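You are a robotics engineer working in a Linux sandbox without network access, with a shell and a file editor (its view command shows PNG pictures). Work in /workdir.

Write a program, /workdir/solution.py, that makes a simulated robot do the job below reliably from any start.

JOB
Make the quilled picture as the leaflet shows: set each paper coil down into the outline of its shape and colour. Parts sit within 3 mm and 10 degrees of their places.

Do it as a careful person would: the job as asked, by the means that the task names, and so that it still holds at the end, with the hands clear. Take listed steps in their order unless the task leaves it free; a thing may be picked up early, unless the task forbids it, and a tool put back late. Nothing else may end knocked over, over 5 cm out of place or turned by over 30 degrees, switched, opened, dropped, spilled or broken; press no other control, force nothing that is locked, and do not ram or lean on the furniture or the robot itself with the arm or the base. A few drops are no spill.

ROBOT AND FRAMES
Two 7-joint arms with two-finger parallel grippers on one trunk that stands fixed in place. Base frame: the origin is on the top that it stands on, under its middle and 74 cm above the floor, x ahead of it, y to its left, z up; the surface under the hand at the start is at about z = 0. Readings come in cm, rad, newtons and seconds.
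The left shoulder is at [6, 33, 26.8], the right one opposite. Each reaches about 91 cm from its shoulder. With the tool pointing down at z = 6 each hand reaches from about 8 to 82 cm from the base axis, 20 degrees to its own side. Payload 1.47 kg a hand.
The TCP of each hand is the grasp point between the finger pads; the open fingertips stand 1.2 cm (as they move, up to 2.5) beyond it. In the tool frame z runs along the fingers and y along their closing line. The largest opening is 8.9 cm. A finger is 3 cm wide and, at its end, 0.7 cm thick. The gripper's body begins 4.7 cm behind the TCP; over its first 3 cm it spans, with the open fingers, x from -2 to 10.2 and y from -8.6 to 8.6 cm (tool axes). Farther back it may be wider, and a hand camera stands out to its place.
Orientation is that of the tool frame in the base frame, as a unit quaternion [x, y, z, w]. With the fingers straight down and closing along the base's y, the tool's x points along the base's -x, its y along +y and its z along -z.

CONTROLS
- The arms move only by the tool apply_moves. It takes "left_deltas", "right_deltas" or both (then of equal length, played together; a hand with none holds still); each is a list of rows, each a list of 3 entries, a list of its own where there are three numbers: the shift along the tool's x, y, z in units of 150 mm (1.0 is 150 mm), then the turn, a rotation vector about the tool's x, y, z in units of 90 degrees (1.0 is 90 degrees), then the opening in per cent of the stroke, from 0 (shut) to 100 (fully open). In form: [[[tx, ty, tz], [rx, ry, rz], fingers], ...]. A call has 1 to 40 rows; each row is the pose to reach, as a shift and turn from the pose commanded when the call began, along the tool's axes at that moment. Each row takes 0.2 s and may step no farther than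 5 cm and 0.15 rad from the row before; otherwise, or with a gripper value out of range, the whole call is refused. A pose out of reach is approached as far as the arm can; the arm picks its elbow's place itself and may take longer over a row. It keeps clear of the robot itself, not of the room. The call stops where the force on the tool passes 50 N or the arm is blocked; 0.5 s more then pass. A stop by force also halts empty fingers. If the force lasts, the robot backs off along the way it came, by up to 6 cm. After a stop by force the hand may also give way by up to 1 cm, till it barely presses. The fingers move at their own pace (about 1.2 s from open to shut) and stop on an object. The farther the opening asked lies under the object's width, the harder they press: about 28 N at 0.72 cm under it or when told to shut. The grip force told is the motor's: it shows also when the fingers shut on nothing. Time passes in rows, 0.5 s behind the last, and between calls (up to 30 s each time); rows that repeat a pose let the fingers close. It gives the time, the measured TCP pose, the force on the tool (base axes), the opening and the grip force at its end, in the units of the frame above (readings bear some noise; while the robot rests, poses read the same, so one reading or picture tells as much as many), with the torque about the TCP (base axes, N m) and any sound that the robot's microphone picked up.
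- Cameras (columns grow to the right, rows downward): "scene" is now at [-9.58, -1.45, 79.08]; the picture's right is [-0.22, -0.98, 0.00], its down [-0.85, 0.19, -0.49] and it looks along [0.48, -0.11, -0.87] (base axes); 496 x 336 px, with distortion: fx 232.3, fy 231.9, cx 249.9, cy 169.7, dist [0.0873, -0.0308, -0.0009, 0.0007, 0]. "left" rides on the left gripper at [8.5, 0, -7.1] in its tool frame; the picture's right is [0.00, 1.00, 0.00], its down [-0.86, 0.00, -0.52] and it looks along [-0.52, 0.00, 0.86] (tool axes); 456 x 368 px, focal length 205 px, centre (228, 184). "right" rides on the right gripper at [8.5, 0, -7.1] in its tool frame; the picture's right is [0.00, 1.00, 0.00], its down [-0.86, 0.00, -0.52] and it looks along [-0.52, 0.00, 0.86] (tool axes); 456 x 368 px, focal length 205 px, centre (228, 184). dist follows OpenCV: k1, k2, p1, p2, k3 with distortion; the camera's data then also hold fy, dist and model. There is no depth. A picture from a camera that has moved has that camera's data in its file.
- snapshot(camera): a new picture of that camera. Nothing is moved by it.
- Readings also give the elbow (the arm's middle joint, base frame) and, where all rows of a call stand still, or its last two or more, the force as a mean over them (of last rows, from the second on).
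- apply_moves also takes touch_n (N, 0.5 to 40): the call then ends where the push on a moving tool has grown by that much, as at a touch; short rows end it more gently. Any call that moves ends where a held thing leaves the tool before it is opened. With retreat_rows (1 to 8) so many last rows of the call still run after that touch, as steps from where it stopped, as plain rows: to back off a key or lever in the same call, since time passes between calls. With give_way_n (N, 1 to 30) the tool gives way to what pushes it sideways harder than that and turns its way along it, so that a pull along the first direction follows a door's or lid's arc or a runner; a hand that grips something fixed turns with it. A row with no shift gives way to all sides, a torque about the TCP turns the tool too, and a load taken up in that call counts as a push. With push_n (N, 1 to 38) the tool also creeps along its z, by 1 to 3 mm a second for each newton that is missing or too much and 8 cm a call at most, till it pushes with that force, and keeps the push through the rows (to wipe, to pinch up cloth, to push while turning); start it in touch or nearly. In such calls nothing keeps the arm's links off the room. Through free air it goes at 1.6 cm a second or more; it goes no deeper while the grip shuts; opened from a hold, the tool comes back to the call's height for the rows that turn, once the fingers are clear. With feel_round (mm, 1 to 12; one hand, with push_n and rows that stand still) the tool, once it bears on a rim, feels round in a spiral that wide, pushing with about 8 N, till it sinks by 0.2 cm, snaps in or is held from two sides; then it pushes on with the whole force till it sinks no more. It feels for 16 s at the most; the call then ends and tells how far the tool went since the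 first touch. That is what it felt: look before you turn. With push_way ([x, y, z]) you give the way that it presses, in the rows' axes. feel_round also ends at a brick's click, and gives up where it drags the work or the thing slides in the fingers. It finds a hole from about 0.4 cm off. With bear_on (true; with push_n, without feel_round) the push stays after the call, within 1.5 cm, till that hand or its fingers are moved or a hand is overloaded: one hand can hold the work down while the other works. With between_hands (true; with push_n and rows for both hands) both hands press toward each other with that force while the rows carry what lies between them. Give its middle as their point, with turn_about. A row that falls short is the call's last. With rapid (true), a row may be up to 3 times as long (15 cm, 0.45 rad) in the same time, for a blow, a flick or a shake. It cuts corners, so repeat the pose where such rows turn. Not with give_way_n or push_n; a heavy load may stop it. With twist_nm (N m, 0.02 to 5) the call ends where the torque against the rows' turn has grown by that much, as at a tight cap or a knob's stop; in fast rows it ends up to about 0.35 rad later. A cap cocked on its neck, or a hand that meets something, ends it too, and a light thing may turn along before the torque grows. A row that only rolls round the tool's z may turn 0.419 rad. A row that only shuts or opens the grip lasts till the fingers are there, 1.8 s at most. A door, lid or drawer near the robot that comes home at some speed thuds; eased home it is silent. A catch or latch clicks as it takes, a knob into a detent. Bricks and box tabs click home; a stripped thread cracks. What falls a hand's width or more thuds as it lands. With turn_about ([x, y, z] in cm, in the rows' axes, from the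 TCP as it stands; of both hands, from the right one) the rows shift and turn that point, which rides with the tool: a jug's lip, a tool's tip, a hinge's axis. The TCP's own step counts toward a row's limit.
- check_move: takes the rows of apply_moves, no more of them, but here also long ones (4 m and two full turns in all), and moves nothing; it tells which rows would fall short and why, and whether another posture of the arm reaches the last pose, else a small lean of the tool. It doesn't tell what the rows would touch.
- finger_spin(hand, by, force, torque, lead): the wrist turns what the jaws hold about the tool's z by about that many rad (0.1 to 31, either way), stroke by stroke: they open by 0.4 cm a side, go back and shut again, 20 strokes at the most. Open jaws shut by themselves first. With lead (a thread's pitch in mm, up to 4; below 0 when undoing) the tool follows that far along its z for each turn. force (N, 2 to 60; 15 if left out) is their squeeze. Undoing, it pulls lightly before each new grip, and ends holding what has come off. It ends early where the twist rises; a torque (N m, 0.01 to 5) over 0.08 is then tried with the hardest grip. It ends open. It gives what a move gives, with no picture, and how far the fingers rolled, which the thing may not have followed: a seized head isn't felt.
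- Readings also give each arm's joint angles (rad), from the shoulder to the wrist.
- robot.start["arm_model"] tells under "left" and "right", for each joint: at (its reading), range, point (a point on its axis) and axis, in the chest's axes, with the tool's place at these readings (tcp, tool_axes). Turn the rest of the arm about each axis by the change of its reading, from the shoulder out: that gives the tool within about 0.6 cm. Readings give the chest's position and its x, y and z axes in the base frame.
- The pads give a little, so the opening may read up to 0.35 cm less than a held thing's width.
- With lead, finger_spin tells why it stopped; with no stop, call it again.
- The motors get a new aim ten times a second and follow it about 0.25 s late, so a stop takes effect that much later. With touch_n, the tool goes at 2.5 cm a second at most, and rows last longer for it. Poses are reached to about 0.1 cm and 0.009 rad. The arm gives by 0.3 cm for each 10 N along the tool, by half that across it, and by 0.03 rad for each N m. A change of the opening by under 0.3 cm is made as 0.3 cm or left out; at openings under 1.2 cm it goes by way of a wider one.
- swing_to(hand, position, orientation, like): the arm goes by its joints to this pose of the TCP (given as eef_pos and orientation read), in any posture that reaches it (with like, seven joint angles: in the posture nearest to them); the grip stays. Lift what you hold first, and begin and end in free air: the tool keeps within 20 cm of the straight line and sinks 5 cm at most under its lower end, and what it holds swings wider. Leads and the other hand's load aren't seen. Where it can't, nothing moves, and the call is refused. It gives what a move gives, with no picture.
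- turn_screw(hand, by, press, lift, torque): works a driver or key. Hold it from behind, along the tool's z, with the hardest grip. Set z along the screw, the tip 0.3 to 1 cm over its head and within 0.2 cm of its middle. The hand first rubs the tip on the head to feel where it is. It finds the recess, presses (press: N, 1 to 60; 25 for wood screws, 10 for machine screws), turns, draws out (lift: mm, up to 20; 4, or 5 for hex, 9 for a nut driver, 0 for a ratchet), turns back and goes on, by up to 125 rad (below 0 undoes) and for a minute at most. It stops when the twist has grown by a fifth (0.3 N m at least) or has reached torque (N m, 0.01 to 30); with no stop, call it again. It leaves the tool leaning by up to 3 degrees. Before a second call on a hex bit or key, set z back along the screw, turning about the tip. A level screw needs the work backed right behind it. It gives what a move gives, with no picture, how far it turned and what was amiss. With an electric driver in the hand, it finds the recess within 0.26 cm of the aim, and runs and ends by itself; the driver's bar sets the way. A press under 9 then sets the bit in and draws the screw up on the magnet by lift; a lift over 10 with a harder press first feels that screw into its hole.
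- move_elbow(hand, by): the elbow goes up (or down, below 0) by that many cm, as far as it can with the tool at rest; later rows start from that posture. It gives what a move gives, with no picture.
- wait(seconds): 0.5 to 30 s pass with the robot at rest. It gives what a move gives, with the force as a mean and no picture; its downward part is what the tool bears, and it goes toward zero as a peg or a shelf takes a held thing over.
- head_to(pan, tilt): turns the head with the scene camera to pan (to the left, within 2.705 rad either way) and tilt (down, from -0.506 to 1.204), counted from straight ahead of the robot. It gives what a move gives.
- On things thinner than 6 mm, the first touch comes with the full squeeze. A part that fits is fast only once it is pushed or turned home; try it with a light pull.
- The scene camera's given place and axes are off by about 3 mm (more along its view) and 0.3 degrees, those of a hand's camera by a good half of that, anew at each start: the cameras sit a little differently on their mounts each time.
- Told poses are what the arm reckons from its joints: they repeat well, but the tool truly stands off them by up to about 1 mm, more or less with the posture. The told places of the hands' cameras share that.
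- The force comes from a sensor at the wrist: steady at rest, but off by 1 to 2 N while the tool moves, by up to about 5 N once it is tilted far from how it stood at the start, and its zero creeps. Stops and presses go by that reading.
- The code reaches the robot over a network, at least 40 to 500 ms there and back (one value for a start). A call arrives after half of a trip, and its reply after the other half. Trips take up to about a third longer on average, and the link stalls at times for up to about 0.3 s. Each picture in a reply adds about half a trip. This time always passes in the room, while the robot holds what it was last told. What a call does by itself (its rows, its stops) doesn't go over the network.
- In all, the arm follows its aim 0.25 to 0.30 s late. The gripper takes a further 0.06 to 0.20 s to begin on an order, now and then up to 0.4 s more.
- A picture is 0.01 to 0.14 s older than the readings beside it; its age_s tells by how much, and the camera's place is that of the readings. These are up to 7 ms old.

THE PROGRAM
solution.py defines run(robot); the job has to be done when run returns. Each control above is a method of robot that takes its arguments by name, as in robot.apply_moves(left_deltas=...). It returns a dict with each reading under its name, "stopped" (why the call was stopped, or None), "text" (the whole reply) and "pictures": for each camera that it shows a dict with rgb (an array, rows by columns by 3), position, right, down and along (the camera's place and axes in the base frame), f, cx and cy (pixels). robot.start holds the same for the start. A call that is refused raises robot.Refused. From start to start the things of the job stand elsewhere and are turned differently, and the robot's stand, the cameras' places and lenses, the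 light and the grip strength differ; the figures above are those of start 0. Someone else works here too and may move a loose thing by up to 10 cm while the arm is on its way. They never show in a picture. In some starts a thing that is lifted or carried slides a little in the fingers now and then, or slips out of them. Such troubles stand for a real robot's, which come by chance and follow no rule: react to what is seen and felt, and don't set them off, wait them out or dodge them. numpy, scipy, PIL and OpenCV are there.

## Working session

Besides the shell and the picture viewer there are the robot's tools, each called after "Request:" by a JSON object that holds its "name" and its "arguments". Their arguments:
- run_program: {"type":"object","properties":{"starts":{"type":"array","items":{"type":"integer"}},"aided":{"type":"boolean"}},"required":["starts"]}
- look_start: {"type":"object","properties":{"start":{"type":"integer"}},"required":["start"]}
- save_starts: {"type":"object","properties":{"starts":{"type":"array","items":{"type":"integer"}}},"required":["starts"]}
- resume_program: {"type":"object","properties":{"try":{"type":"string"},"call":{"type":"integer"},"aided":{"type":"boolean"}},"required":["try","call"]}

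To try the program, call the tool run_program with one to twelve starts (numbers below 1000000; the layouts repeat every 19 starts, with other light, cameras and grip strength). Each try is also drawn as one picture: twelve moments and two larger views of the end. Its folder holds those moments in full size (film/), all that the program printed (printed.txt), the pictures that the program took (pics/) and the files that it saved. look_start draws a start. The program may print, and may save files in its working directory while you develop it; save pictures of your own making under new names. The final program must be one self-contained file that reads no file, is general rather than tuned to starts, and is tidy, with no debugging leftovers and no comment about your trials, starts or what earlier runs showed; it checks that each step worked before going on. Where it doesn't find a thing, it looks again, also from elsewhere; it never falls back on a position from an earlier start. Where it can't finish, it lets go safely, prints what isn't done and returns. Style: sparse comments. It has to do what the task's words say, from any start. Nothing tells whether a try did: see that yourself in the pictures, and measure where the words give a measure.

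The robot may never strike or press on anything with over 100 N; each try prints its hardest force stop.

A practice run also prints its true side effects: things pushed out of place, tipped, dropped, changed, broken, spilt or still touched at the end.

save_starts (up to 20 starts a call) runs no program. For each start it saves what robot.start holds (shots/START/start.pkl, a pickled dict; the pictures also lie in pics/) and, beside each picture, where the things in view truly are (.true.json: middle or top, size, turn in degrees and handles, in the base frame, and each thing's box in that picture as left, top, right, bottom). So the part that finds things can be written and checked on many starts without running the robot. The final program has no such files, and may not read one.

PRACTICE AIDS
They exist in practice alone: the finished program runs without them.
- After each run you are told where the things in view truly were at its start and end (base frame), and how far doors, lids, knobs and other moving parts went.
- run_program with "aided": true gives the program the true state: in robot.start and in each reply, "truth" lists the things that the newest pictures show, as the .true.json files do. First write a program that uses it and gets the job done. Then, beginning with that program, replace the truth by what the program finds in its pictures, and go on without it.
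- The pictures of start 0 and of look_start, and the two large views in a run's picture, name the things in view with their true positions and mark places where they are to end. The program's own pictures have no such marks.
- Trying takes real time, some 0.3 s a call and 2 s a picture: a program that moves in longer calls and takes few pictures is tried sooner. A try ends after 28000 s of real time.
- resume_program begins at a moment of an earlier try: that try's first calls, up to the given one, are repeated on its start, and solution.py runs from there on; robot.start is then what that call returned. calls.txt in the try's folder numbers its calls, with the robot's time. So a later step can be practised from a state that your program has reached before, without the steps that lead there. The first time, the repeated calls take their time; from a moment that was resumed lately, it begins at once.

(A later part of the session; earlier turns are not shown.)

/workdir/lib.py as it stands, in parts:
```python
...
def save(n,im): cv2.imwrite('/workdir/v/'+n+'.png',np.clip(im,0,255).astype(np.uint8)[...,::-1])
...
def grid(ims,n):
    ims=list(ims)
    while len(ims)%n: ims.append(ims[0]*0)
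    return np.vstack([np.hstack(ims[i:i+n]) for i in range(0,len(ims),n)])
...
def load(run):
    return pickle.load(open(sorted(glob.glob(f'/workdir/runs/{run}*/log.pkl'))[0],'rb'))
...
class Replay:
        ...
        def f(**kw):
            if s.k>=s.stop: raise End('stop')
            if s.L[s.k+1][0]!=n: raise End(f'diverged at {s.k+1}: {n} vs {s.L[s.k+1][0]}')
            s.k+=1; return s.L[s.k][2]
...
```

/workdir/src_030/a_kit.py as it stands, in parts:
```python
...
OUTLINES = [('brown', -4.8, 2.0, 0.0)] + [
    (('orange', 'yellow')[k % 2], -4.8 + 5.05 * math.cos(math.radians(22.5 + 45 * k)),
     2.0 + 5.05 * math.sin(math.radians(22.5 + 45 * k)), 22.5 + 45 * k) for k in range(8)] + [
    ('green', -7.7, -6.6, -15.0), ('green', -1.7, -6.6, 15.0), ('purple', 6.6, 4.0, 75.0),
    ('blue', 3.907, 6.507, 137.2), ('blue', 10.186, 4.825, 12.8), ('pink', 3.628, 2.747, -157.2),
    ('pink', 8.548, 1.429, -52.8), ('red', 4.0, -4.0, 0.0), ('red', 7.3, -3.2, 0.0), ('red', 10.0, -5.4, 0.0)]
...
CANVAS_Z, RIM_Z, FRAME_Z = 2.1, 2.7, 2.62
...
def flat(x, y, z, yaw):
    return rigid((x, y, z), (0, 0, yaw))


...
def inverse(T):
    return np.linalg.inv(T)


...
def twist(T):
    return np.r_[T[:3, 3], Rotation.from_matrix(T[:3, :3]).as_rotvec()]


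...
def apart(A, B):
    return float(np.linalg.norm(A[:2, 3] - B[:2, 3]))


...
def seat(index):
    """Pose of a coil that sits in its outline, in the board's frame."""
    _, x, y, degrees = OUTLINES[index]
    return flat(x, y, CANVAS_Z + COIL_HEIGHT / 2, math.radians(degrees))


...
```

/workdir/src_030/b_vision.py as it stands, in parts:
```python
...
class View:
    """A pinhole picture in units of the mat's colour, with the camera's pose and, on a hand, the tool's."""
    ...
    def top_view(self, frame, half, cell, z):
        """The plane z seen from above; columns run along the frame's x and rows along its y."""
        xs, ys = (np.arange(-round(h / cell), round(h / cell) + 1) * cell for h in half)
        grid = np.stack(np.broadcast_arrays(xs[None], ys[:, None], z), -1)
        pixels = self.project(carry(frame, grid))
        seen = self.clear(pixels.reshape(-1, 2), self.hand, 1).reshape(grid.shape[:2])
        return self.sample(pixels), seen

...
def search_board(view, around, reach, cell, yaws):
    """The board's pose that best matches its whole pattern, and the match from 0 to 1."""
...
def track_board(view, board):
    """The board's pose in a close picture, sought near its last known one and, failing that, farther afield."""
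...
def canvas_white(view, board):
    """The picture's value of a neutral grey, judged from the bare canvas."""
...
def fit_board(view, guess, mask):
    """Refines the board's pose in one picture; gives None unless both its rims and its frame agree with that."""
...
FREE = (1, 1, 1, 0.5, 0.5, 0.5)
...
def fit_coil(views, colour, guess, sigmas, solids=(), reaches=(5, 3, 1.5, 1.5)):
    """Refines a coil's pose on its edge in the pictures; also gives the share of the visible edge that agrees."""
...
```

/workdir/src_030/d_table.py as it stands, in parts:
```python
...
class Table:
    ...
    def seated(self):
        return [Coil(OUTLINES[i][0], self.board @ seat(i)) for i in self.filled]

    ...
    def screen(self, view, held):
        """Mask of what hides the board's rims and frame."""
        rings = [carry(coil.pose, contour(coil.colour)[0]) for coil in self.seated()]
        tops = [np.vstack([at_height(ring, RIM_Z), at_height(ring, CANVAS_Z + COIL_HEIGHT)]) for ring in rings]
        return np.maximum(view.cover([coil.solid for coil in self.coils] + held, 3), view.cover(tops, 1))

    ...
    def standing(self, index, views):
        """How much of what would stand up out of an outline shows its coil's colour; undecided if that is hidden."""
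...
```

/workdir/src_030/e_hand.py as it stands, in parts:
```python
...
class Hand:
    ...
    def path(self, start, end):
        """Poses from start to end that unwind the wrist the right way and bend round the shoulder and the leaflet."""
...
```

```bash
cd /workdir && cmp solution.py final_030.py && echo same && ls runs | tail -30 && cat endchk.py && python3 endchk.py 031
```

```text
same
029_start56
029_start57
029_start58
029_start59
029_start60
029_start61
030_start100
030_start101
030_start102
030_start103
030_start104
030_start105
030_start106
030_start107
030_start108
030_start109
030_start110
030_start111
031_start112
031_start113
031_start114
031_start115
031_start116
031_start117
031_start118
031_start2001
031_start30002
031_start400003
031_start555555
031_start987654
from lib import *
from PIL import Image
ims=[]
import lib
_p=prism
def upper(c):
    q=_p(c).copy(); q[:,2]=np.maximum(q[:,2],RIM_Z-2.9); return q
lib.prism=upper
for d in sorted(glob.glob('runs/'+sys.argv[1]+'_*')):
    fs=sorted(glob.glob(d+'/pics/*.json'),key=lambda f:int(os.path.basename(f).split('_')[0]))[-3:]
    P=[dict(json.load(open(f)),rgb=np.array(Image.open(f[:-4]+'png').convert('RGB'))) for f in fs]
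    V=[];B=None
    for p in P:
        v=View(p,np.median(p['rgb']),opening=7.0)
        if B is None:
            B,m=search_board(v,v.tool[:2,3],8,0.3,np.radians(np.arange(0,360,4)))
        B=track_board(v,B); w=canvas_white(v,B); V.append((p,w,B))
    w=np.median([x[1] for x in V if x[1] is not None],0); T=Table(B,None); T.filled=set(range(19)); views=[]
    for p,_,b in V:
        v=View(p,w,opening=7.0); T.board=b; f=fit_board(v,b,T.screen(v,[]))
        if f is not None: v.camera=inverse(f)@v.camera; views.append(v)
    T.board=np.eye(4); worst={}
    for i in range(19):
        c=OUTLINES[i][0]; others=[x.solid for x in T.seated() if apart(x.pose,seat(i))>0.1]
        p,a=fit_coil(views,c,seat(i),FREE,others,reaches=(3,2,1.5,1.5)); e=twist(inverse(seat(i))@p)
        worst[i]=(np.linalg.norm(e[:3])*10,math.degrees(lean(p)),abs(math.degrees(e[5])),a,T.standing(i,views))
    W=np.array([worst[i] for i in range(14,19)]); A=np.array([worst[i] for i in range(14)])
    print(d[5:],len(views),'pink/red: off %.1f mm tilt %.1f yaw %.1f agree %.2f standing %.2f'%(*W[:,:3].max(0),*W[:,3:].min(0)),'| listed in truth: %.1f mm %.1f %.1f'%tuple(A[:,:3].max(0)))
    v=min(views,key=lambda v:abs(v.camera[0,3]-6.5)-0.3*abs(v.camera[1,3]))
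    v=max(views,key=lambda v:v.top_view(flat(6.8,1,0,0),(5.5,8),0.2,3)[1].mean())
    top,_=v.top_view(flat(6.8,1,0,0),(5.5,8),0.042,3.0); im=np.ascontiguousarray(np.clip(np.clip(top[::-1],0,9)**0.7*200,0,255).astype(np.uint8))
    cv2.putText(im,d.split('start')[1],(3,15),0,0.5,(0,0,0),1); ims.append(im)
save('a',grid(ims,6))
031_start112 3 pink/red: off 1.8 mm tilt 6.9 yaw 1.7 agree 0.75 standing 0.64 | listed in truth: 2.1 mm 21.6 4.1
031_start113 3 pink/red: off 0.5 mm tilt 11.3 yaw 1.3 agree 0.74 standing 0.54 | listed in truth: 1.5 mm 13.8 4.5
031_start114 3 pink/red: off 1.0 mm tilt 6.7 yaw 2.3 agree 0.71 standing 0.58 | listed in truth: 1.4 mm 12.0 3.8
031_start115 3 pink/red: off 2.1 mm tilt 6.6 yaw 5.9 agree 0.60 standing 0.65 | listed in truth: 1.3 mm 12.6 5.1
031_start116 3 pink/red: off 2.1 mm tilt 9.2 yaw 2.5 agree 0.81 standing 0.70 | listed in truth: 2.6 mm 10.7 1.4
031_start117 3 pink/red: off 2.2 mm tilt 11.0 yaw 0.6 agree 0.62 standing 0.49 | listed in truth: 1.5 mm 13.4 3.3
031_start118 3 pink/red: off 0.8 mm tilt 9.3 yaw 0.7 agree 0.77 standing 0.57 | listed in truth: 1.2 mm 16.5 2.8
031_start2001 3 pink/red: off 1.7 mm tilt 9.1 yaw 1.0 agree 0.70 standing 0.54 | listed in truth: 1.7 mm 12.9 4.7
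031_start30002 3 pink/red: off 3.2 mm tilt 12.2 yaw 1.0 agree 0.66 standing 0.43 | listed in truth: 1.7 mm 15.4 3.6
031_start400003 3 pink/red: off 1.2 mm tilt 6.4 yaw 0.3 agree 0.79 standing 0.58 | listed in truth: 1.9 mm 17.2 3.6
031_start555555 3 pink/red: off 1.4 mm tilt 7.8 yaw 1.2 agree 0.73 standing 0.53 | listed in truth: 2.3 mm 14.6 2.7
031_start987654 3 pink/red: off 1.1 mm tilt 6.9 yaw 0.7 agree 0.76 standing 0.60 | listed in truth: 1.5 mm 12.8 3.5
```

View /workdir/v/a.png

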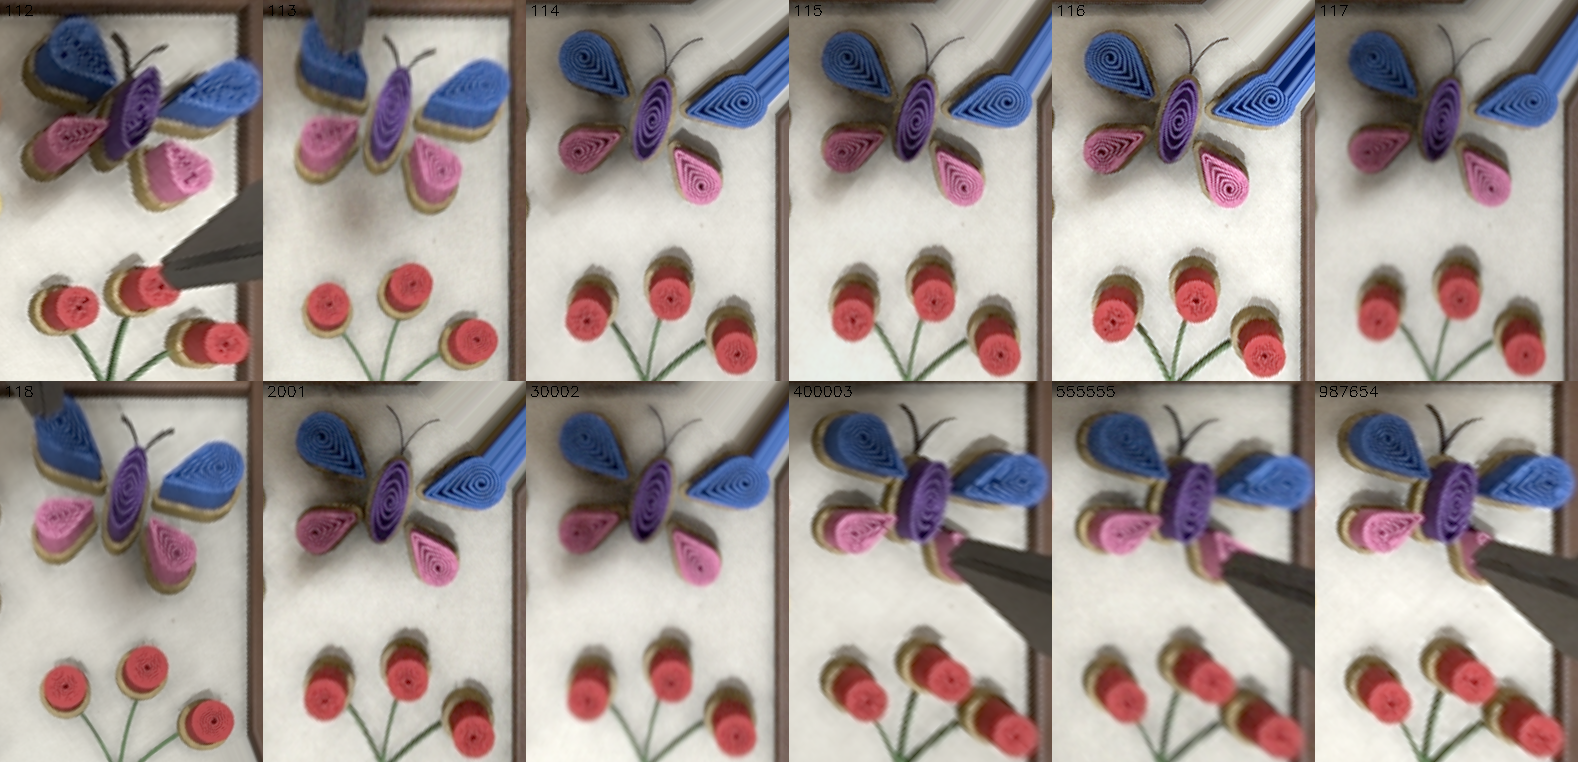

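```bash
cd /workdir && cat > one.py <<'EOF'
from lib import *
from PIL import Image
import lib
d=sys.argv[1]
fs=sorted(glob.glob(d+'/pics/*.json'),key=lambda f:int(os.path.basename(f).split('_')[0]))[-3:]
print(fs)
P=[dict(json.load(open(f)),rgb=np.array(Image.open(f[:-4]+'png').convert('RGB'))) for f in fs]
V=[];B=None
for p in P:
    v=View(p,np.median(p['rgb']),opening=7.0)
    if B is None:
        B,m=search_board(v,v.tool[:2,3],8,0.3,np.radians(np.arange(0,360,4)))
    B=track_board(v,B); w=canvas_white(v,B); V.append((p,w,B))
w=np.median([x[1] for x in V if x[1] is not None],0); T=Table(B,None); T.filled=set(range(19)); views=[]
for p,_,b in V:
    v=View(p,w,opening=7.0); T.board=b; f=fit_board(v,b,T.screen(v,[]))
    if f is not None: v.camera=inverse(f)@v.camera; views.append(v)
T.board=np.eye(4)
_p=prism
def upper(c):
    q=_p(c).copy(); q[:,2]=np.maximum(q[:,2],RIM_Z-2.9); return q
lib.prism=upper
for i in range(19):
    c=OUTLINES[i][0]; others=[x.solid for x in T.seated() if apart(x.pose,seat(i))>0.1]
    p,a=fit_coil(views,c,seat(i),FREE,others,reaches=(3,2,1.5,1.5)); e=twist(inverse(seat(i))@p)
    print(i,c,np.round(e[:3]*10,1),np.round(np.degrees(e[3:]),1),round(a,2),round(T.standing(i,views),2))
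ims=[]
for v in views:
    top,_=v.top_view(flat(6.8,1,0,0),(5.5,8),0.021,3.0); ims.append(np.ascontiguousarray(np.clip(np.clip(top[::-1],0,9)**0.7*200,0,255).astype(np.uint8)))
save('a',grid(ims,3))
EOF
python3 one.py runs/031_start30002; ls runs/031_start30002 runs/031_start30002/film; cat runs/031_start30002/printed.txt
```

```text
['runs/031_start30002/pics/483_right.json', 'runs/031_start30002/pics/485_right.json', 'runs/031_start30002/pics/487_right.json']
0 brown [-0.5 -0.7  0.6] [-5.5  7.   0. ] 0.65 0.62
1 orange [ 1.2  1.1 -0.4] [12.1 -9.5 -1.5] 0.66 0.54
2 yellow [ 0.7  0.6 -0.5] [12.2  0.   2.2] 0.66 0.71
3 orange [-0.  -0.4  0.3] [-4.  -1.  -0.4] 0.65 0.75
4 yellow [ 0.6  0.1 -0.1] [-0.5 -3.9  1.5] 0.68 0.55
5 orange [ 0.5  0.4 -0. ] [ 1.  -2.8  0.6] 0.8 0.66
6 yellow [ 0.5  0.1 -1.3] [-1.2  3.3  0.1] 0.69 0.4
7 orange [ 0.1 -0.7 -0.4] [-7.4 -3.2 -1.2] 0.72 0.55
8 yellow [-0.2 -0.2 -0.7] [6.6 8.5 3.6] 0.68 0.57
9 green [ 0.4 -0.4  0.1] [-0.5  0.4  0.2] 0.79 0.74
10 green [ 0.  -0.3  0.5] [-6.8  0.8  0.6] 0.72 0.69
11 purple [-0.1 -0.   0.5] [-7.4  4.3 -0.9] 0.83 0.53
12 blue [0.1 0.1 0.6] [-1.3 -0.7 -1.6] 0.89 0.58
13 blue [ 0.4 -0.3  1.1] [-1.2 -5.8 -1.4] 0.83 0.76
14 pink [0.3 0.6 1.3] [ 7.  -2.5 -0.5] 0.66 0.83
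15 pink [-0.4 -0.7  3.1] [ -3.2 -11.8  -1. ] 0.86 0.72
16 red [ 0.2 -0.  -0.5] [-0.1 -7.7 -0. ] 0.81 0.43
17 red [ 1.  -0.  -0.5] [ 3.2 -5.4  0. ] 0.76 0.6
18 red [-0.2  0.8  0.5] [ 9.  -2.9 -0. ] 0.79 0.7
runs/031_start30002:
calls.txt
film
film.png
pics
printed.txt
solution.py

runs/031_start30002/film:
00_0s.png
01_29s.png
02_52s.png
03_86s.png
04_109s.png
05_141s.png
06_179s.png
07_225s.png
08_280s.png
09_388s.png
10_479s.png
11_589s.png
All coils sit in their outlines.
```

View /workdir/v/a.png

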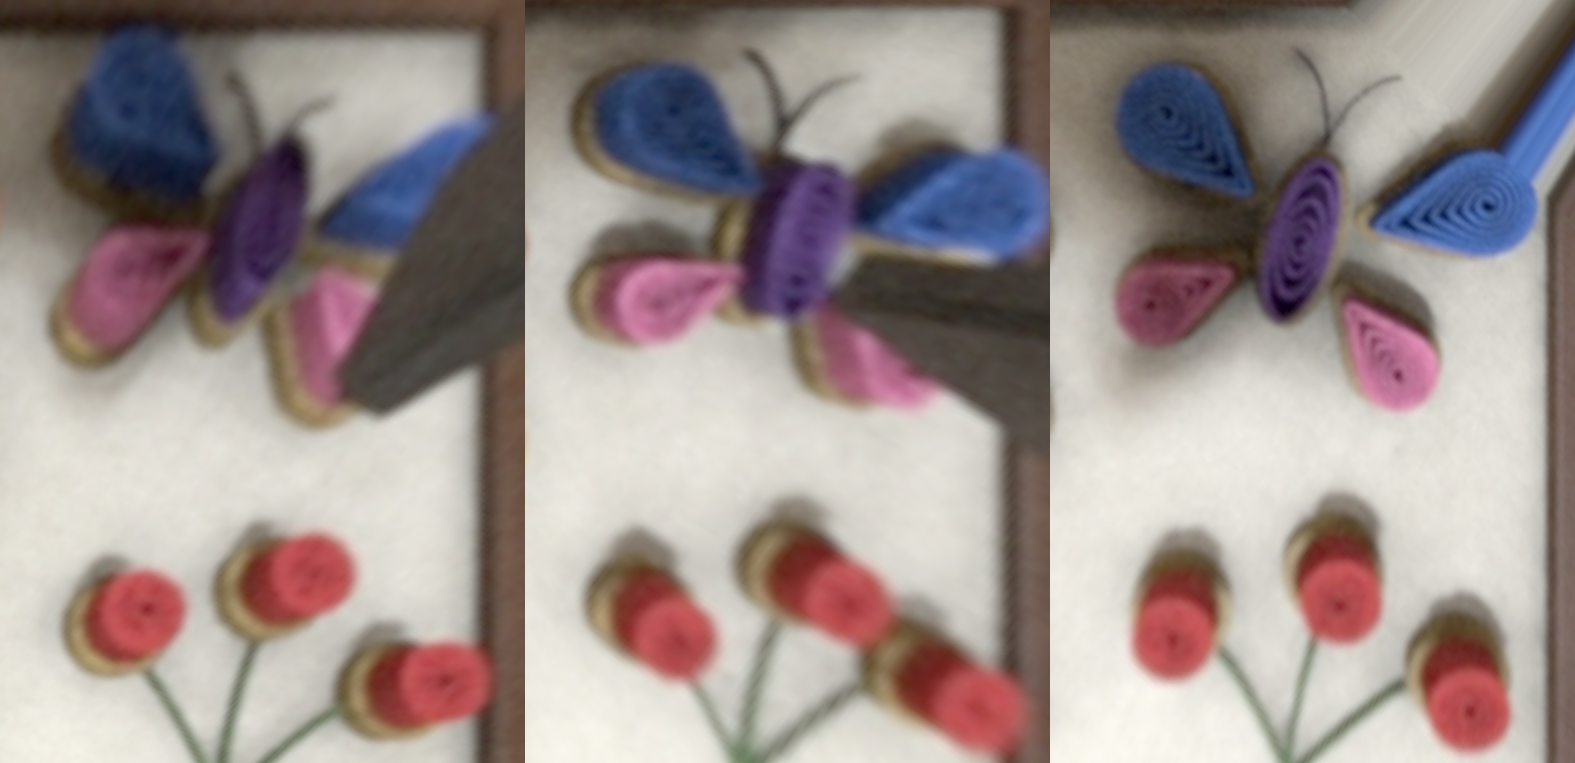

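```bash
cd /workdir && python3 - <<'EOF'
from lib import *
for i in (14,15): print(i,OUTLINES[i],np.round(seat(i)[:3,3],2))
d='runs/031_start30002'
fs=sorted(glob.glob(d+'/pics/*.json'),key=lambda f:int(os.path.basename(f).split('_')[0]))
for f in fs[-40:]:
    j=json.load(open(f)); print(os.path.basename(f),np.round(j['position'],1),np.round(j['along'],2))
EOF
tail -5 runs/031_start30002/calls.txt
```

```text
14 ('pink', 3.628, 2.747, -157.2) [3.63 2.75 2.9 ]
15 ('pink', 8.548, 1.429, -52.8) [8.55 1.43 2.9 ]
362_right.json [ 23.1 -14.8  11.2] [-0.59 -0.54 -0.6 ]
366_right.json [34.8 -8.6 11.1] [-0.68 -0.42 -0.59]
371_right.json [ 34.2 -11.8  14.8] [-0.5  -0.14 -0.85]
374_right.json [ 34.3 -12.   10.8] [-0.5  -0.12 -0.86]
376_right.json [ 34.4 -12.   14.9] [-0.5  -0.12 -0.86]
378_right.json [48.1  9.6 14.9] [-0.36 -0.37 -0.86]
382_right.json [48.1  9.7 12.4] [-0.35 -0.38 -0.86]
385_right.json [48.2  9.7 14.9] [-0.35 -0.38 -0.86]
388_left.json [34.3 41.8 14.8] [-0.14 -0.5  -0.86]
391_left.json [34.3 41.9 10.8] [-0.13 -0.5  -0.85]
393_left.json [34.3 41.9 14.8] [-0.13 -0.5  -0.85]
395_left.json [37.4  9.1 14.8] [-0.37 -0.36 -0.86]
398_left.json [37.4  8.9 12.4] [-0.37 -0.36 -0.86]
402_left.json [37.4  9.  14.9] [-0.37 -0.36 -0.86]
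405_left.json [34.6 24.  13.8] [-0.58  0.16 -0.8 ]
409_left.json [34.4 24.  10. ] [-0.58  0.16 -0.8 ]
411_left.json [34.8 23.9 13.9] [-0.58  0.16 -0.8 ]
413_left.json [38.6 26.2 14.1] [-0.59  0.01 -0.81]
419_left.json [37.7 26.1 14.7] [-0.52  0.01 -0.85]
424_left.json [37.7 26.3 10.8] [-0.52 -0.   -0.85]
426_left.json [37.8 26.3 14.8] [-0.52 -0.   -0.85]
428_left.json [34.9 -8.4 14.9] [-0.18  0.49 -0.86]
431_left.json [34.8 -8.5 12.3] [-0.17  0.5  -0.85]
434_left.json [34.8 -8.5 14.7] [-0.17  0.5  -0.85]
438_right.json [ 31.8 -19.4  14.2] [-0.58 -0.06 -0.81]
442_right.json [ 31.6 -19.6   9.9] [-0.59 -0.06 -0.81]
444_right.json [ 31.9 -19.3  14.1] [-0.59 -0.06 -0.81]
447_right.json [ 34.6 -10.5  14. ] [-0.52 -0.3  -0.8 ]
452_right.json [ 33.  -11.4  14.8] [-0.45 -0.26 -0.85]
455_right.json [ 33.  -11.4  10.9] [-0.45 -0.26 -0.86]
457_right.json [ 33.  -11.4  14.8] [-0.45 -0.26 -0.86]
459_right.json [34.1  4.3 14.8] [-0.27 -0.44 -0.86]
464_right.json [34.3  4.6 14.9] [-0.26 -0.45 -0.85]
470_right.json [34.4  4.5 14.8] [-0.27 -0.45 -0.85]
475_right.json [34.2  4.4 15. ] [-0.26 -0.44 -0.86]
478_right.json [34.3  4.6 12.4] [-0.26 -0.45 -0.85]
481_right.json [34.3  4.4 14.9] [-0.26 -0.44 -0.86]
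483_right.json [28.  11.3 19. ] [ 0.45 -0.26 -0.85]
485_right.json [40.6 13.9 19.1] [-0.31 -0.41 -0.86]
487_right.json [41.6  1.3 19. ] [-0.37  0.36 -0.86]
437 583.2 s apply_moves
438 583.4 s snapshot
439 585.9 s apply_moves
440 586.0 s snapshot
441 589.4 s apply_moves
```

View /workdir/runs/031_start30002/film.png

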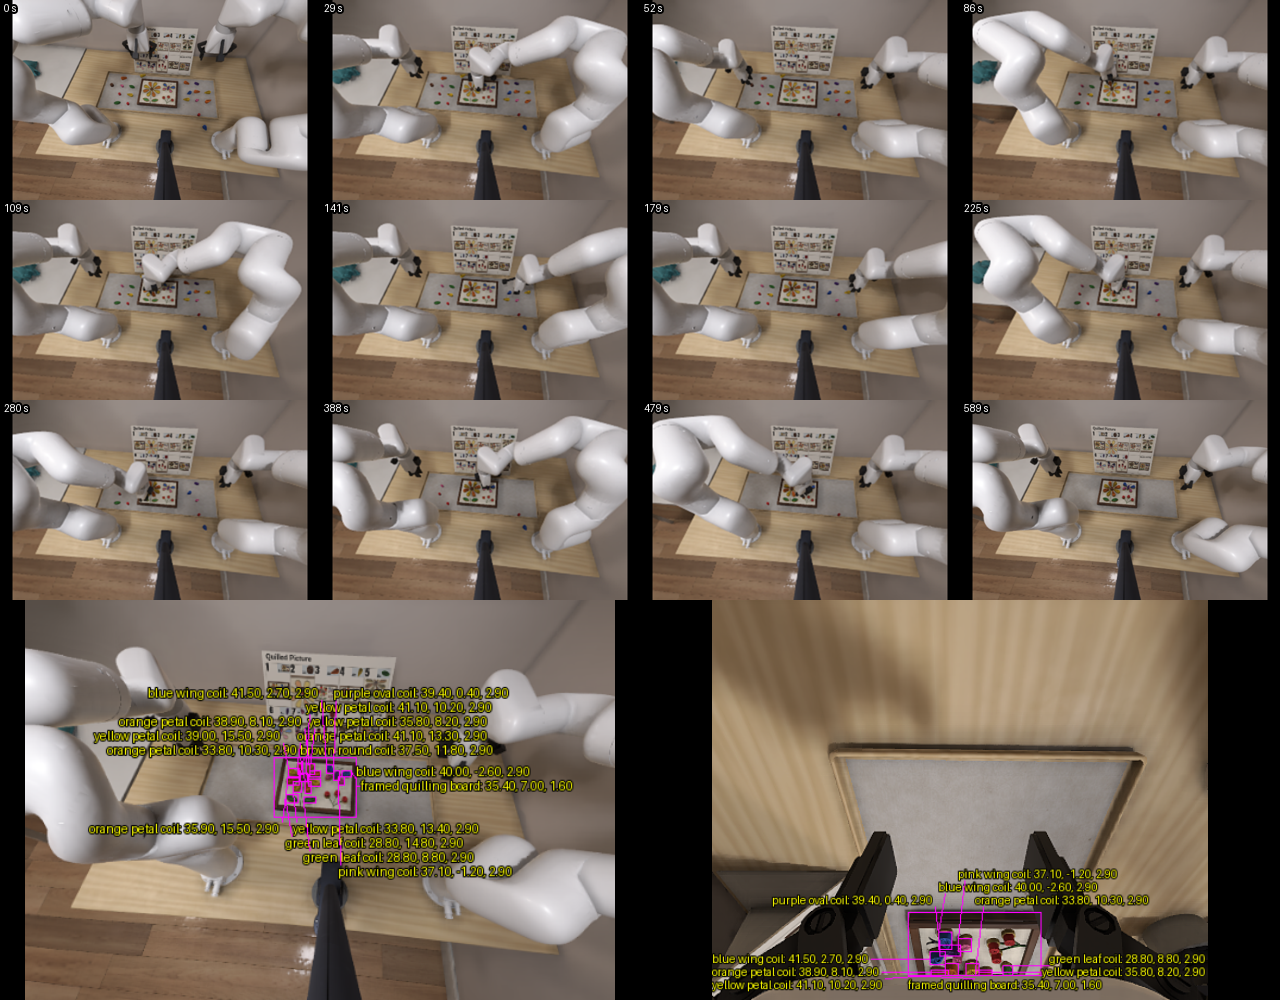

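```bash
cd /workdir && grep -n "^class \|^    def \|^def " solution.py | sed -n 1,220p | awk -F: '$1>1150' ; head -30 runs/031_start30002/calls.txt; cat runs/031_start30002/pics/459_right.json | head -50
```

```text
1160:    def could_travel(self, end, last):
1167:    def rows(self, poses):
1177:    def play(self, poses, **options):
1183:    def slide(self, end, step=1.5):
1186:    def set_opening(self, opening):
1190:    def route(self, start, end, quick):
1208:    def straighten(self, end):
1221:    def travel(self, end):
1243:def clearance(obstacles, tool, opening, but=None):
1248:def tightness(gap):
1252:def nearby(obstacles, point):
1256:def among(tool, poses, distance, turn):
1260:def travel_cost(hand, start, end):
1264:def leaning(direction, degrees):
1268:def needed_lean(hand, point):
1278:def by_faces(hold):
1282:def settled(hold):
1288:def approaches(coil, hand):
1300:def finger_places(coil, faces):
1312:def grasps(coil, hand):
1346:def twins(colour):
1352:def setting_poses(hold, opening):
1371:class Planner:
1374:    def __init__(self, table):
1379:    def has_room(self, hand, tool, opening):
1386:    def target(self, hand, colour, hold, width, start):
1411:    def grasp(self, coils, hands, barred=()):
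1433:    def free_places(self, hand):
1444:    def spot(self, hand, hands, barred):
1480:class Stuck(Exception):
1484:class Hold:
1490:    def __init__(self, colour, pose, view, exact, oriented):
1496:    def slid(self, view):
1500:    def put_down(self, tool):
1507:class Job:
1508:    def __init__(self, robot):
1515:    def over_tray(self, hand, x, y, z, yaw):
1520:    def park(self, hand):
1528:    def make_room(self, hand):
1533:    def hand_for(self, point):
1538:    def find_board(self):
1553:    def calibrate(self, hand):
1577:    def prepare(self):
1593:    def see_board(self, hand, view):
1606:    def look(self, hand):
1612:    def look_round(self, hand, point, height):
1621:    def examine(self, colour, point):
1630:    def wanted(self, colours):
1636:    def search(self, colours):
1651:    def choose(self, coils, barred):
1666:    def pick(self, colours):
1702:    def grip(self, grasp):
1720:    def measure_hold(self, grasp):
1734:    def upside_down(self, colour, view, pose):
1744:    def still_holds(self, hand):
1753:    def let_go(self, hand, spare):
1759:    def place(self, hand):
1794:    def insert(self, hand, goal):
1802:    def seated(self, hand, target):
1809:    def leave_in(self, hand, outline):
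1819:    def over_free_place(self, hand):
1836:    def set_down(self, hand):
1851:    def do_step(self, step):
1868:    def inspect(self):
1874:    def make_picture(self):
1883:    def clear_hands(self):
1896:def run(robot):
1 2.3 s apply_moves
2 4.5 s swing_to
3 8.9 s apply_moves
4 11.0 s apply_moves
5 11.1 s snapshot
6 13.6 s apply_moves
7 13.7 s snapshot
8 16.1 s apply_moves
9 16.2 s snapshot
10 18.6 s apply_moves
11 18.7 s snapshot
12 21.2 s apply_moves
13 21.3 s snapshot
14 23.2 s apply_moves
15 23.3 s snapshot
16 24.7 s apply_moves
17 26.1 s swing_to
18 29.0 s apply_moves
19 29.1 s snapshot
20 31.5 s apply_moves
21 31.6 s snapshot
22 34.1 s apply_moves
23 34.2 s snapshot
24 35.7 s apply_moves
25 37.8 s swing_to
26 40.5 s apply_moves
27 40.6 s snapshot
28 46.0 s apply_moves
29 46.1 s snapshot
30 48.1 s apply_moves
{"position": [34.06, 4.32, 14.85], "right": [0.8587, -0.5125, -0.0051], "down": [-0.4374, -0.738, 0.5138], "along": [-0.267, -0.439, -0.8579], "f": 204.8, "cx": 228.0, "cy": 184.0, "age_s": 0.026}
```

```bash
cd /workdir && sed -n 1478,1904p solution.py
```

```text
class Stuck(Exception):
    pass


class Hold:
    """A coil between the fingers: its pose in the tool frame and its latest picture.

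    The pose may be exact enough for an outline; where it is oriented, its z is known to point out of the right side.
    """

    def __init__(self, colour, pose, view, exact, oriented):
        self.colour, self.pose, self.view, self.exact, self.oriented = colour, pose, view, exact, oriented
        self.solid = carry(pose, prism(colour))
        self.rolls = by_faces(pose) or (oriented and pose[2, 2] > 0.7)
        self.spare = 0.2 if self.rolls else 1.0

    def slid(self, view):
        before, self.view = self.view, view.from_tool()
        return shifted(before, self.view, self.colour, self.pose)

    def put_down(self, tool):
        """The coil as it will rest on the mat when let go with the tool in this pose."""
        T = tool @ self.pose
        righted = rigid(turn=lean(T) * unit(np.cross(T[:3, 2], (0, 0, T[2, 2])))) @ T
        return Coil(self.colour, flat(T[0, 3], T[1, 3], MAT_Z + COIL_HEIGHT / 2, heading(righted)), 30.0)


class Job:
    def __init__(self, robot):
        self.robot = robot
        self.table = Table(None, None)
        self.hands = [Hand(robot, side, self.table) for side in ('left', 'right')]
        self.misses, self.turnings = Counter(), Counter()
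        self.spirals, self.fallen = {}, set()

    def over_tray(self, hand, x, y, z, yaw):
        """A tool pose given in the tray's frame, mirrored for the right hand."""
        position = carry(self.table.tray, (x, hand.sign * y, z))
        return hand.fitted(position, np.clip(wrap(hand.sign * math.radians(yaw) - hand.bearing(position)), -2.4, 2.4))

    def park(self, hand):
        for _ in range(3):
            if hand.parked:
                return
            hand.parked = hand.travel(self.over_tray(hand, *PARKING))
        if not hand.parked:
            raise Stuck(f'the {hand.side} hand does not get out of the way')

    def make_room(self, hand):
        """Only one hand at a time works over the tray."""
        self.park(self.hands[hand is self.hands[0]])
        hand.parked = False

    def hand_for(self, point):
        return max(self.hands, key=lambda hand: hand.across(point) + 2 * CROSSING * (not hand.parked))

    # ------------------------------------------------------------ finding things

    def find_board(self):
        picture = self.robot.start['pictures']['scene']
        for pan, tilt in HEAD_POSES + ((None, None),):
            view = View(picture, np.median(picture['rgb']))
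            board, _ = search_board(view, (33, 0), 28, 0.35, np.radians(np.arange(0, 360, 5)))
            board, match = search_board(view, board[:2, 3], 1.5, 0.2, fan(board, 4, 1))
            white = canvas_white(view, board)
            if match > 0.4 and white is not None:
                self.table.board, self.table.tray = board, search_tray(View(picture, white), board)
                return
            if pan is not None:
                self.robot.head_to(pan=pan, tilt=tilt)
                picture = self.robot.snapshot(camera='scene')['pictures']['scene']
        raise Stuck('the board is not in sight')

    def calibrate(self, hand):
        """Learns the hand camera's colours and true place from pictures of the board all round."""
        shots = []
        turns = np.radians([-135, -45, 45, 135]) * (-1 if hand.turn(hand.pose) > 0 else 1)
        for turn in np.r_[turns, turns[::-1] * 0.8, turns * 0.6]:
            hand.travel(hand.fitted(self.table.board[:3, 3] + (0, 0, 9.5), turn))
            picture = hand.snapshot()
            view = View(picture, np.median(picture['rgb']), opening=hand.width)
            board = track_board(view, self.table.board)
            white = canvas_white(view, board)
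            if white is None:
                continue
            view = View(picture, white, opening=hand.width)
            board = fit_board(view, board, view.cover((), 3))
            if board is not None:
                self.table.board = level(board)
                shots = [shot for shot in shots if apart(shot[3], board) < 1.2] + [(picture, white, view, board)]
            if len(shots) == 4:
                pictures, whites, views, boards = zip(*shots)
                hand.white = np.median(whites, 0)
                hand.correction, self.table.board = fit_mount(views, boards)
                return [View(picture, hand.white, hand.correction, hand.width) for picture in pictures]
        raise Stuck(f'the {hand.side} camera does not make out the board')

    def prepare(self):
        self.find_board()
        views = []
        for hand in self.hands:
            hand.opening = 3.0
        for hand in self.hands:
            self.make_room(hand)
            views += self.calibrate(hand)
            hand.travel(self.over_tray(hand, *VIEWPOINTS[0]))
            views.append(hand.look())
            self.park(hand)
            views.append(hand.look())
        self.table.tray = fit_tray(views, self.table.tray)
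        for view in views:
            self.table.update(view)

    def see_board(self, hand, view):
        """The board's exact pose in a picture taken over it, or None; follows the board if it has been moved."""
        table = self.table
        held = [carry(view.tool, hand.hold.solid)] if hand.hold else []
        board = fit_board(view, table.board, table.screen(view, held))
        if board is None and table.on_board(view.tool[:3, 3]):
            before, table.board = table.board, track_board(view, table.board)
            board = fit_board(view, table.board, table.screen(view, held))
            table.board = before
        if board is not None:
            table.board = level(board)
        return board

    def look(self, hand):
        view = hand.look()
        self.see_board(hand, view)
        self.table.update(view, [carry(view.tool, hand.hold.solid)] if hand.hold else [])
        return view

    def look_round(self, hand, point, height):
        """Three pictures of a place from different sides."""
        self.make_room(hand)
        hand.opening, views = 7.0, []
        for turn in np.array([-1.7, 0, 1.7]) * (-1 if hand.turn(hand.pose) > 0 else 1):
            hand.travel(hand.fitted(np.r_[point[:2], height], turn))
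            views.append(self.look(hand))
        return views

    def examine(self, colour, point):
        """Finds out how a coil lies that is not standing plainly on the mat, somewhere near a point."""
        for _ in range(3):
            coil = self.table.locate(self.look_round(self.hand_for(point), point, 9.5), colour, point)
            if coil is None or apart(coil.pose, rigid(point)) < 4:
                return
            coil.doubt()
            point = coil.pose[:3, 3]

    def wanted(self, colours):
        """Loose coils to take next: any that lie on the board come before those of these colours."""
        coils = [coil for coil in self.table.coils if len(coil.failed) < 6]
        return ([coil for coil in coils if self.table.on_board(coil.pose[:3, 3]) and coil.distance < 25]
                or [coil for coil in coils if coil.colour in colours])

    def search(self, colours):
        for hand in sorted(self.hands, key=lambda hand: hand.parked):
            self.make_room(hand)
            hand.opening = 6.0
            for viewpoint in VIEWPOINTS:
                hand.travel(self.over_tray(hand, *viewpoint))
                self.look(hand)
                if self.wanted(colours):
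                    return
        for colour, x in itertools.product(colours, (-6, 6)):
            if not self.wanted(colours):
                self.examine(colour, carry(self.table.board, (x, 0, 0)))

    # ------------------------------------------------------------ picking

    def choose(self, coils, barred):
        """The best grip that the arm can reach without meeting the robot itself."""
        planner = Planner(self.table)
        for _ in range(40):
            grasp = planner.grasp(coils, self.hands, barred)[0]
            if grasp is None:
                break
            self.make_room(grasp.hand)
            nearest = min(apart(grasp.tool, rigid(hand.shoulder)) for hand in self.hands)
            easy = lean(grasp.tool) < 0.02 and nearest > 25
            if easy or grasp.hand.could_travel(backed_off(grasp.tool), grasp.tool):
                return grasp
            barred.append(grasp.tool)
        return None

    def pick(self, colours):
        """Takes up a loose coil; gives the hand that holds it, or None."""
        table, barred, seen = self.table, [], None
        for _ in range(16):
            if not self.wanted(colours):
                self.search(colours)
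            coils = self.wanted(colours)
            if not coils:
                return None
            doubtful = [coil for coil in coils if table.doubtful(coil)]
            if doubtful:
                self.examine(doubtful[0].colour, doubtful[0].pose[:3, 3])
                continue
            neighbours = [other for other in table.coils if 0 < apart(other.pose, coils[0].pose) < 5]
            grasp = self.choose(coils, barred) or self.choose(neighbours, barred)
            if grasp is None:
                coil = coils[0]
                coil.failed += [coil.pose] * 2
                coil.doubt()
                continue
            hand, coil, above = grasp.hand, grasp.coil, backed_off(grasp.tool)
            offset = twist(inverse(hand.pose) @ above)
            hand.opening = grasp.opening
            if seen == (hand, coil) and np.linalg.norm(offset[:3]) < 1.3 and np.linalg.norm(offset[3:]) < 0.3:
                if self.grip(grasp):
                    return hand
                coil.failed.append(grasp.tool)
                coil.doubt()
            if not hand.travel(above):
                barred.append(grasp.tool)
            view = self.look(hand)
            seen = (hand, coil) if coil.examined or coil.view is view else None
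            if not seen:
                coil.doubt()
        return None

    def grip(self, grasp):
        """Goes down and closes the fingers; tells whether they hold what was expected."""
        hand, coil = grasp.hand, grasp.coil
        above, near = backed_off(grasp.tool), grasp.tool @ rigid((0, 0, -1.4))
        hand.play(line(hand.pose, above, 0.7) + line(above, near, 1.5) + line(near, grasp.tool, 0.5), touch_n=6)
        if np.linalg.norm(hand.pose[:3, 3] - grasp.tool[:3, 3]) < 0.35:
            hand.set_opening(grasp.width - 0.4)
            narrowest = min(KINDS[coil.colour].width, COIL_HEIGHT)
            while not grasp.plain and not hand.grips() and hand.opening > narrowest - 0.4:
                hand.set_opening(hand.opening - 0.5)
            if hand.grips() and (not grasp.plain or abs(hand.width - grasp.width) < 0.2):
                hand.hold = self.measure_hold(grasp)
                self.table.coils.remove(coil)
                return True
            hand.set_opening(max(grasp.opening, hand.width + RELEASE))
        hand.slide(backed_off(hand.pose))
        return False

    def measure_hold(self, grasp):
        """Lifts the coil out of its own shadow and finds how it sits in the fingers."""
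        hand, coil = grasp.hand, grasp.coil
        below = hand.look().from_tool()
        guess = settled(inverse(hand.pose) @ coil.oriented)
        guess[1, 3] = grasp.hold[1, 3]
        hand.slide(backed_off(hand.pose), 1.4)
        view = hand.look().from_tool()
        pose, agree = fit_coil([view], coil.colour, guess, IN_HAND if grasp.plain else TILTED, reaches=(3, 1.5, 1.5))
        exact = grasp.plain and agree > 0.45 and not shifted(below, view, coil.colour, pose)
        if exact and self.upside_down(coil.colour, view, pose):
            return Hold(coil.colour, pose @ TURNED_OVER, view, exact=False, oriented=True)
        return Hold(coil.colour, pose, view, exact, oriented=coil.top is not None)

    def upside_down(self, colour, view, pose):
        """Compares a coil that may have tumbled with the first one of its colour; tight round coils show no spiral."""
        if colour not in self.fallen:
            self.spirals[colour] = grain(view, pose, (0.7, 0.5), 0.02)
            return False
        telling = colour in self.spirals and KINDS[colour].form != 'round'
        return telling and self.turnings[colour] < MOST_TURNINGS and mirrored(view, pose, self.spirals[colour])

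    # ------------------------------------------------------------ putting down

    def still_holds(self, hand):
        """If the coil has left the fingers, looks for it where it fell."""
        if hand.grips():
            return True
        colour, hand.hold = hand.hold.colour, None
        self.fallen.add(colour)
        self.examine(colour, hand.pose[:3, 3])
        return False

    def let_go(self, hand, spare):
        hand.set_opening(hand.width + spare)
        hand.hold = None
        clear = hand.pose @ DRAWN_BACK
        hand.play(line(hand.pose, clear, 0.6) + line(clear, raised(clear, max(0.0, TRAVEL_Z - clear[2, 3])), 1.5))

    def place(self, hand):
        """Sets the held coil into an outline; where that can't be done from this grip, stands it on the mat."""
        table, hold, left = self.table, hand.hold, 0.0
        for _ in range(7):
            target = hold.exact and Planner(table).target(hand, hold.colour, hold.pose, hand.width, hand.pose)
            if not target:
                break
            hand.travel(raised(table.board @ target.rest @ inverse(hold.pose), 2.4))
            if not self.still_holds(hand):
                return
            view = hand.look()
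            if hold.slid(view):
                break
            board = self.see_board(hand, view)
            if board is None:
                hand.travel(raised(hand.pose, 5.0))
                view = hand.look()
                board = self.see_board(hand, view)
            if board is None or apart(board @ target.rest, view.tool @ hold.pose) > 1.0:
                continue
            rest = level(board) @ target.rest
            rest[:3, 3] = (board @ target.rest)[:3, 3]
            nudge = carry(board @ seat(target.outline), NUDGES[self.misses[target.outline] % len(NUDGES)] + (0,))
            left = self.insert(hand, rigid(nudge - rest[:3, 3]) @ rest @ inverse(hold.pose))
            if left < SEATED and hand.grips() and self.seated(hand, target):
                self.leave_in(hand, target.outline)
                return
            self.misses[target.outline] += 1
            hand.slide(raised(hand.pose, 1.2), 0.6)
            if not SEATED <= left <= BLOCKED:
                break
        self.set_down(hand)
        for colour in table.missing() if left > BLOCKED else ():
            self.examine(colour, rest[:3, 3])

    def insert(self, hand, goal):
        """Lowers the coil into the outline; gives the height that is left when it touches."""
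        high, low, rim = raised(goal, hand.pose[2, 3] - goal[2, 3]), raised(goal, 1.0), raised(goal, 0.8)
        hand.play(line(hand.pose, high, 0.5) + line(high, low, 0.5), touch_n=5)
        if not hand.stopped:
            hand.play([low, rim] + line(rim, raised(goal, -0.15), 0.12), touch_n=4)
        return hand.pose[2, 3] - goal[2, 3]

    def seated(self, hand, target):
        """Whether the coil has come down inside its outline without tipping or sliding in the fingers."""
        view = hand.look()
        self.see_board(hand, view)
        inside = apart(self.table.board @ target.rest, view.tool @ hand.hold.pose) < 0.3
        return not hand.hold.slid(view) and inside

    def leave_in(self, hand, outline):
        """Lets go of a seated coil and makes sure that it has stayed behind."""
        table = self.table
        point = (table.board @ seat(outline))[:3, 3]
        self.let_go(hand, RELEASE)
        table.filled.add(outline)
        if table.vacant(outline, [self.look(hand)]) and table.vacant(outline, self.look_round(hand, point, 9.5)):
            table.filled.remove(outline)
            self.examine(OUTLINES[outline][0], point)

    def over_free_place(self, hand):
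        """Carries the coil over a free part of the mat; gives the pose in which to let go, or None if it was lost."""
        barred = []
        for _ in range(12):
            if not self.still_holds(hand):
                return None
            goal = Planner(self.table).spot(hand, self.hands, barred)
            if goal is None:
                break
            above, coil = raised(goal, max(4.0, TRAVEL_Z - goal[2, 3])), hand.hold.put_down(goal)
            if (lean(goal) < 0.3 or hand.could_travel(above, goal)) and hand.travel(above) and hand.grips():
                self.look(hand)
                if all(apart(other.pose, coil.pose) > 4.0 for other in self.table.coils):
                    return goal
            barred.append(goal)
        raise Stuck('the mat has no free place')

    def set_down(self, hand):
        goal = self.over_free_place(hand)
        if goal is None:
            return
        coil = hand.hold.put_down(goal)
        self.turnings[coil.colour] += hand.hold.oriented
        if hand.hold.oriented and self.turnings[coil.colour] < MOST_TURNINGS:
            coil.top = (goal @ hand.hold.pose)[:3, 2]
        self.table.coils.append(coil)
        near = raised(goal, 1.6)
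        hand.play(line(hand.pose, near, 1.2) + line(near, raised(goal, -0.5), 0.17), touch_n=4)
        self.let_go(hand, hand.hold.spare)

    # ------------------------------------------------------------ the whole picture

    def do_step(self, step):
        """Fills the outlines of one step of the leaflet; gives up after three fruitless attempts to get a coil."""
        fruitless = 0
        for _ in range(16 + 4 * sum(len(self.table.empty_outlines(colour)) for colour in step)):
            colours = [colour for colour in step if self.table.empty_outlines(colour)]
            if not colours or fruitless == 3:
                return
            hand = self.pick(colours)
            if hand is None:
                fruitless += 1
                for coil in self.table.coils:
                    coil.failed = coil.failed[-2:]
            elif hand.hold.colour in colours:
                self.place(hand)
            else:
                self.set_down(hand)

    def inspect(self):
        """Looks the picture over; outlines that have lost their coil count as empty again."""
        centre = self.table.board[:3, 3]
        views = self.look_round(self.hand_for(centre), centre, 12.0)
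        self.table.filled -= {index for index in self.table.filled if self.table.vacant(index, views)}

    def make_picture(self):
        self.prepare()
        for _ in range(3):
            for step in LEAFLET_STEPS:
                self.do_step(step)
            self.inspect()
            if len(self.table.filled) == len(OUTLINES):
                return

    def clear_hands(self):
        for hand in sorted(self.hands, key=lambda hand: hand.hold is None):
            if hand.hold:
                try:
                    self.set_down(hand)
                except (Stuck, self.robot.Refused):
                    hand.play(line(hand.pose, raised(hand.pose, 3.0 - hand.pose[2, 3]), 0.4), touch_n=4)
                    self.let_go(hand, 1.0)
            if self.table.tray is not None:
                with contextlib.suppress(Stuck, self.robot.Refused):
                    self.park(hand)


def run(robot):
    job = Job(robot)
    try:
        job.make_picture()
    except Exception as reason:
        print('Stopped early:', repr(reason))
    job.clear_hands()
    empty = [OUTLINES[i][0] for i in range(len(OUTLINES)) if i not in job.table.filled]
    print('Not done, these outlines are empty: ' + ', '.join(empty) if empty else 'All coils sit in their outlines.')
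```

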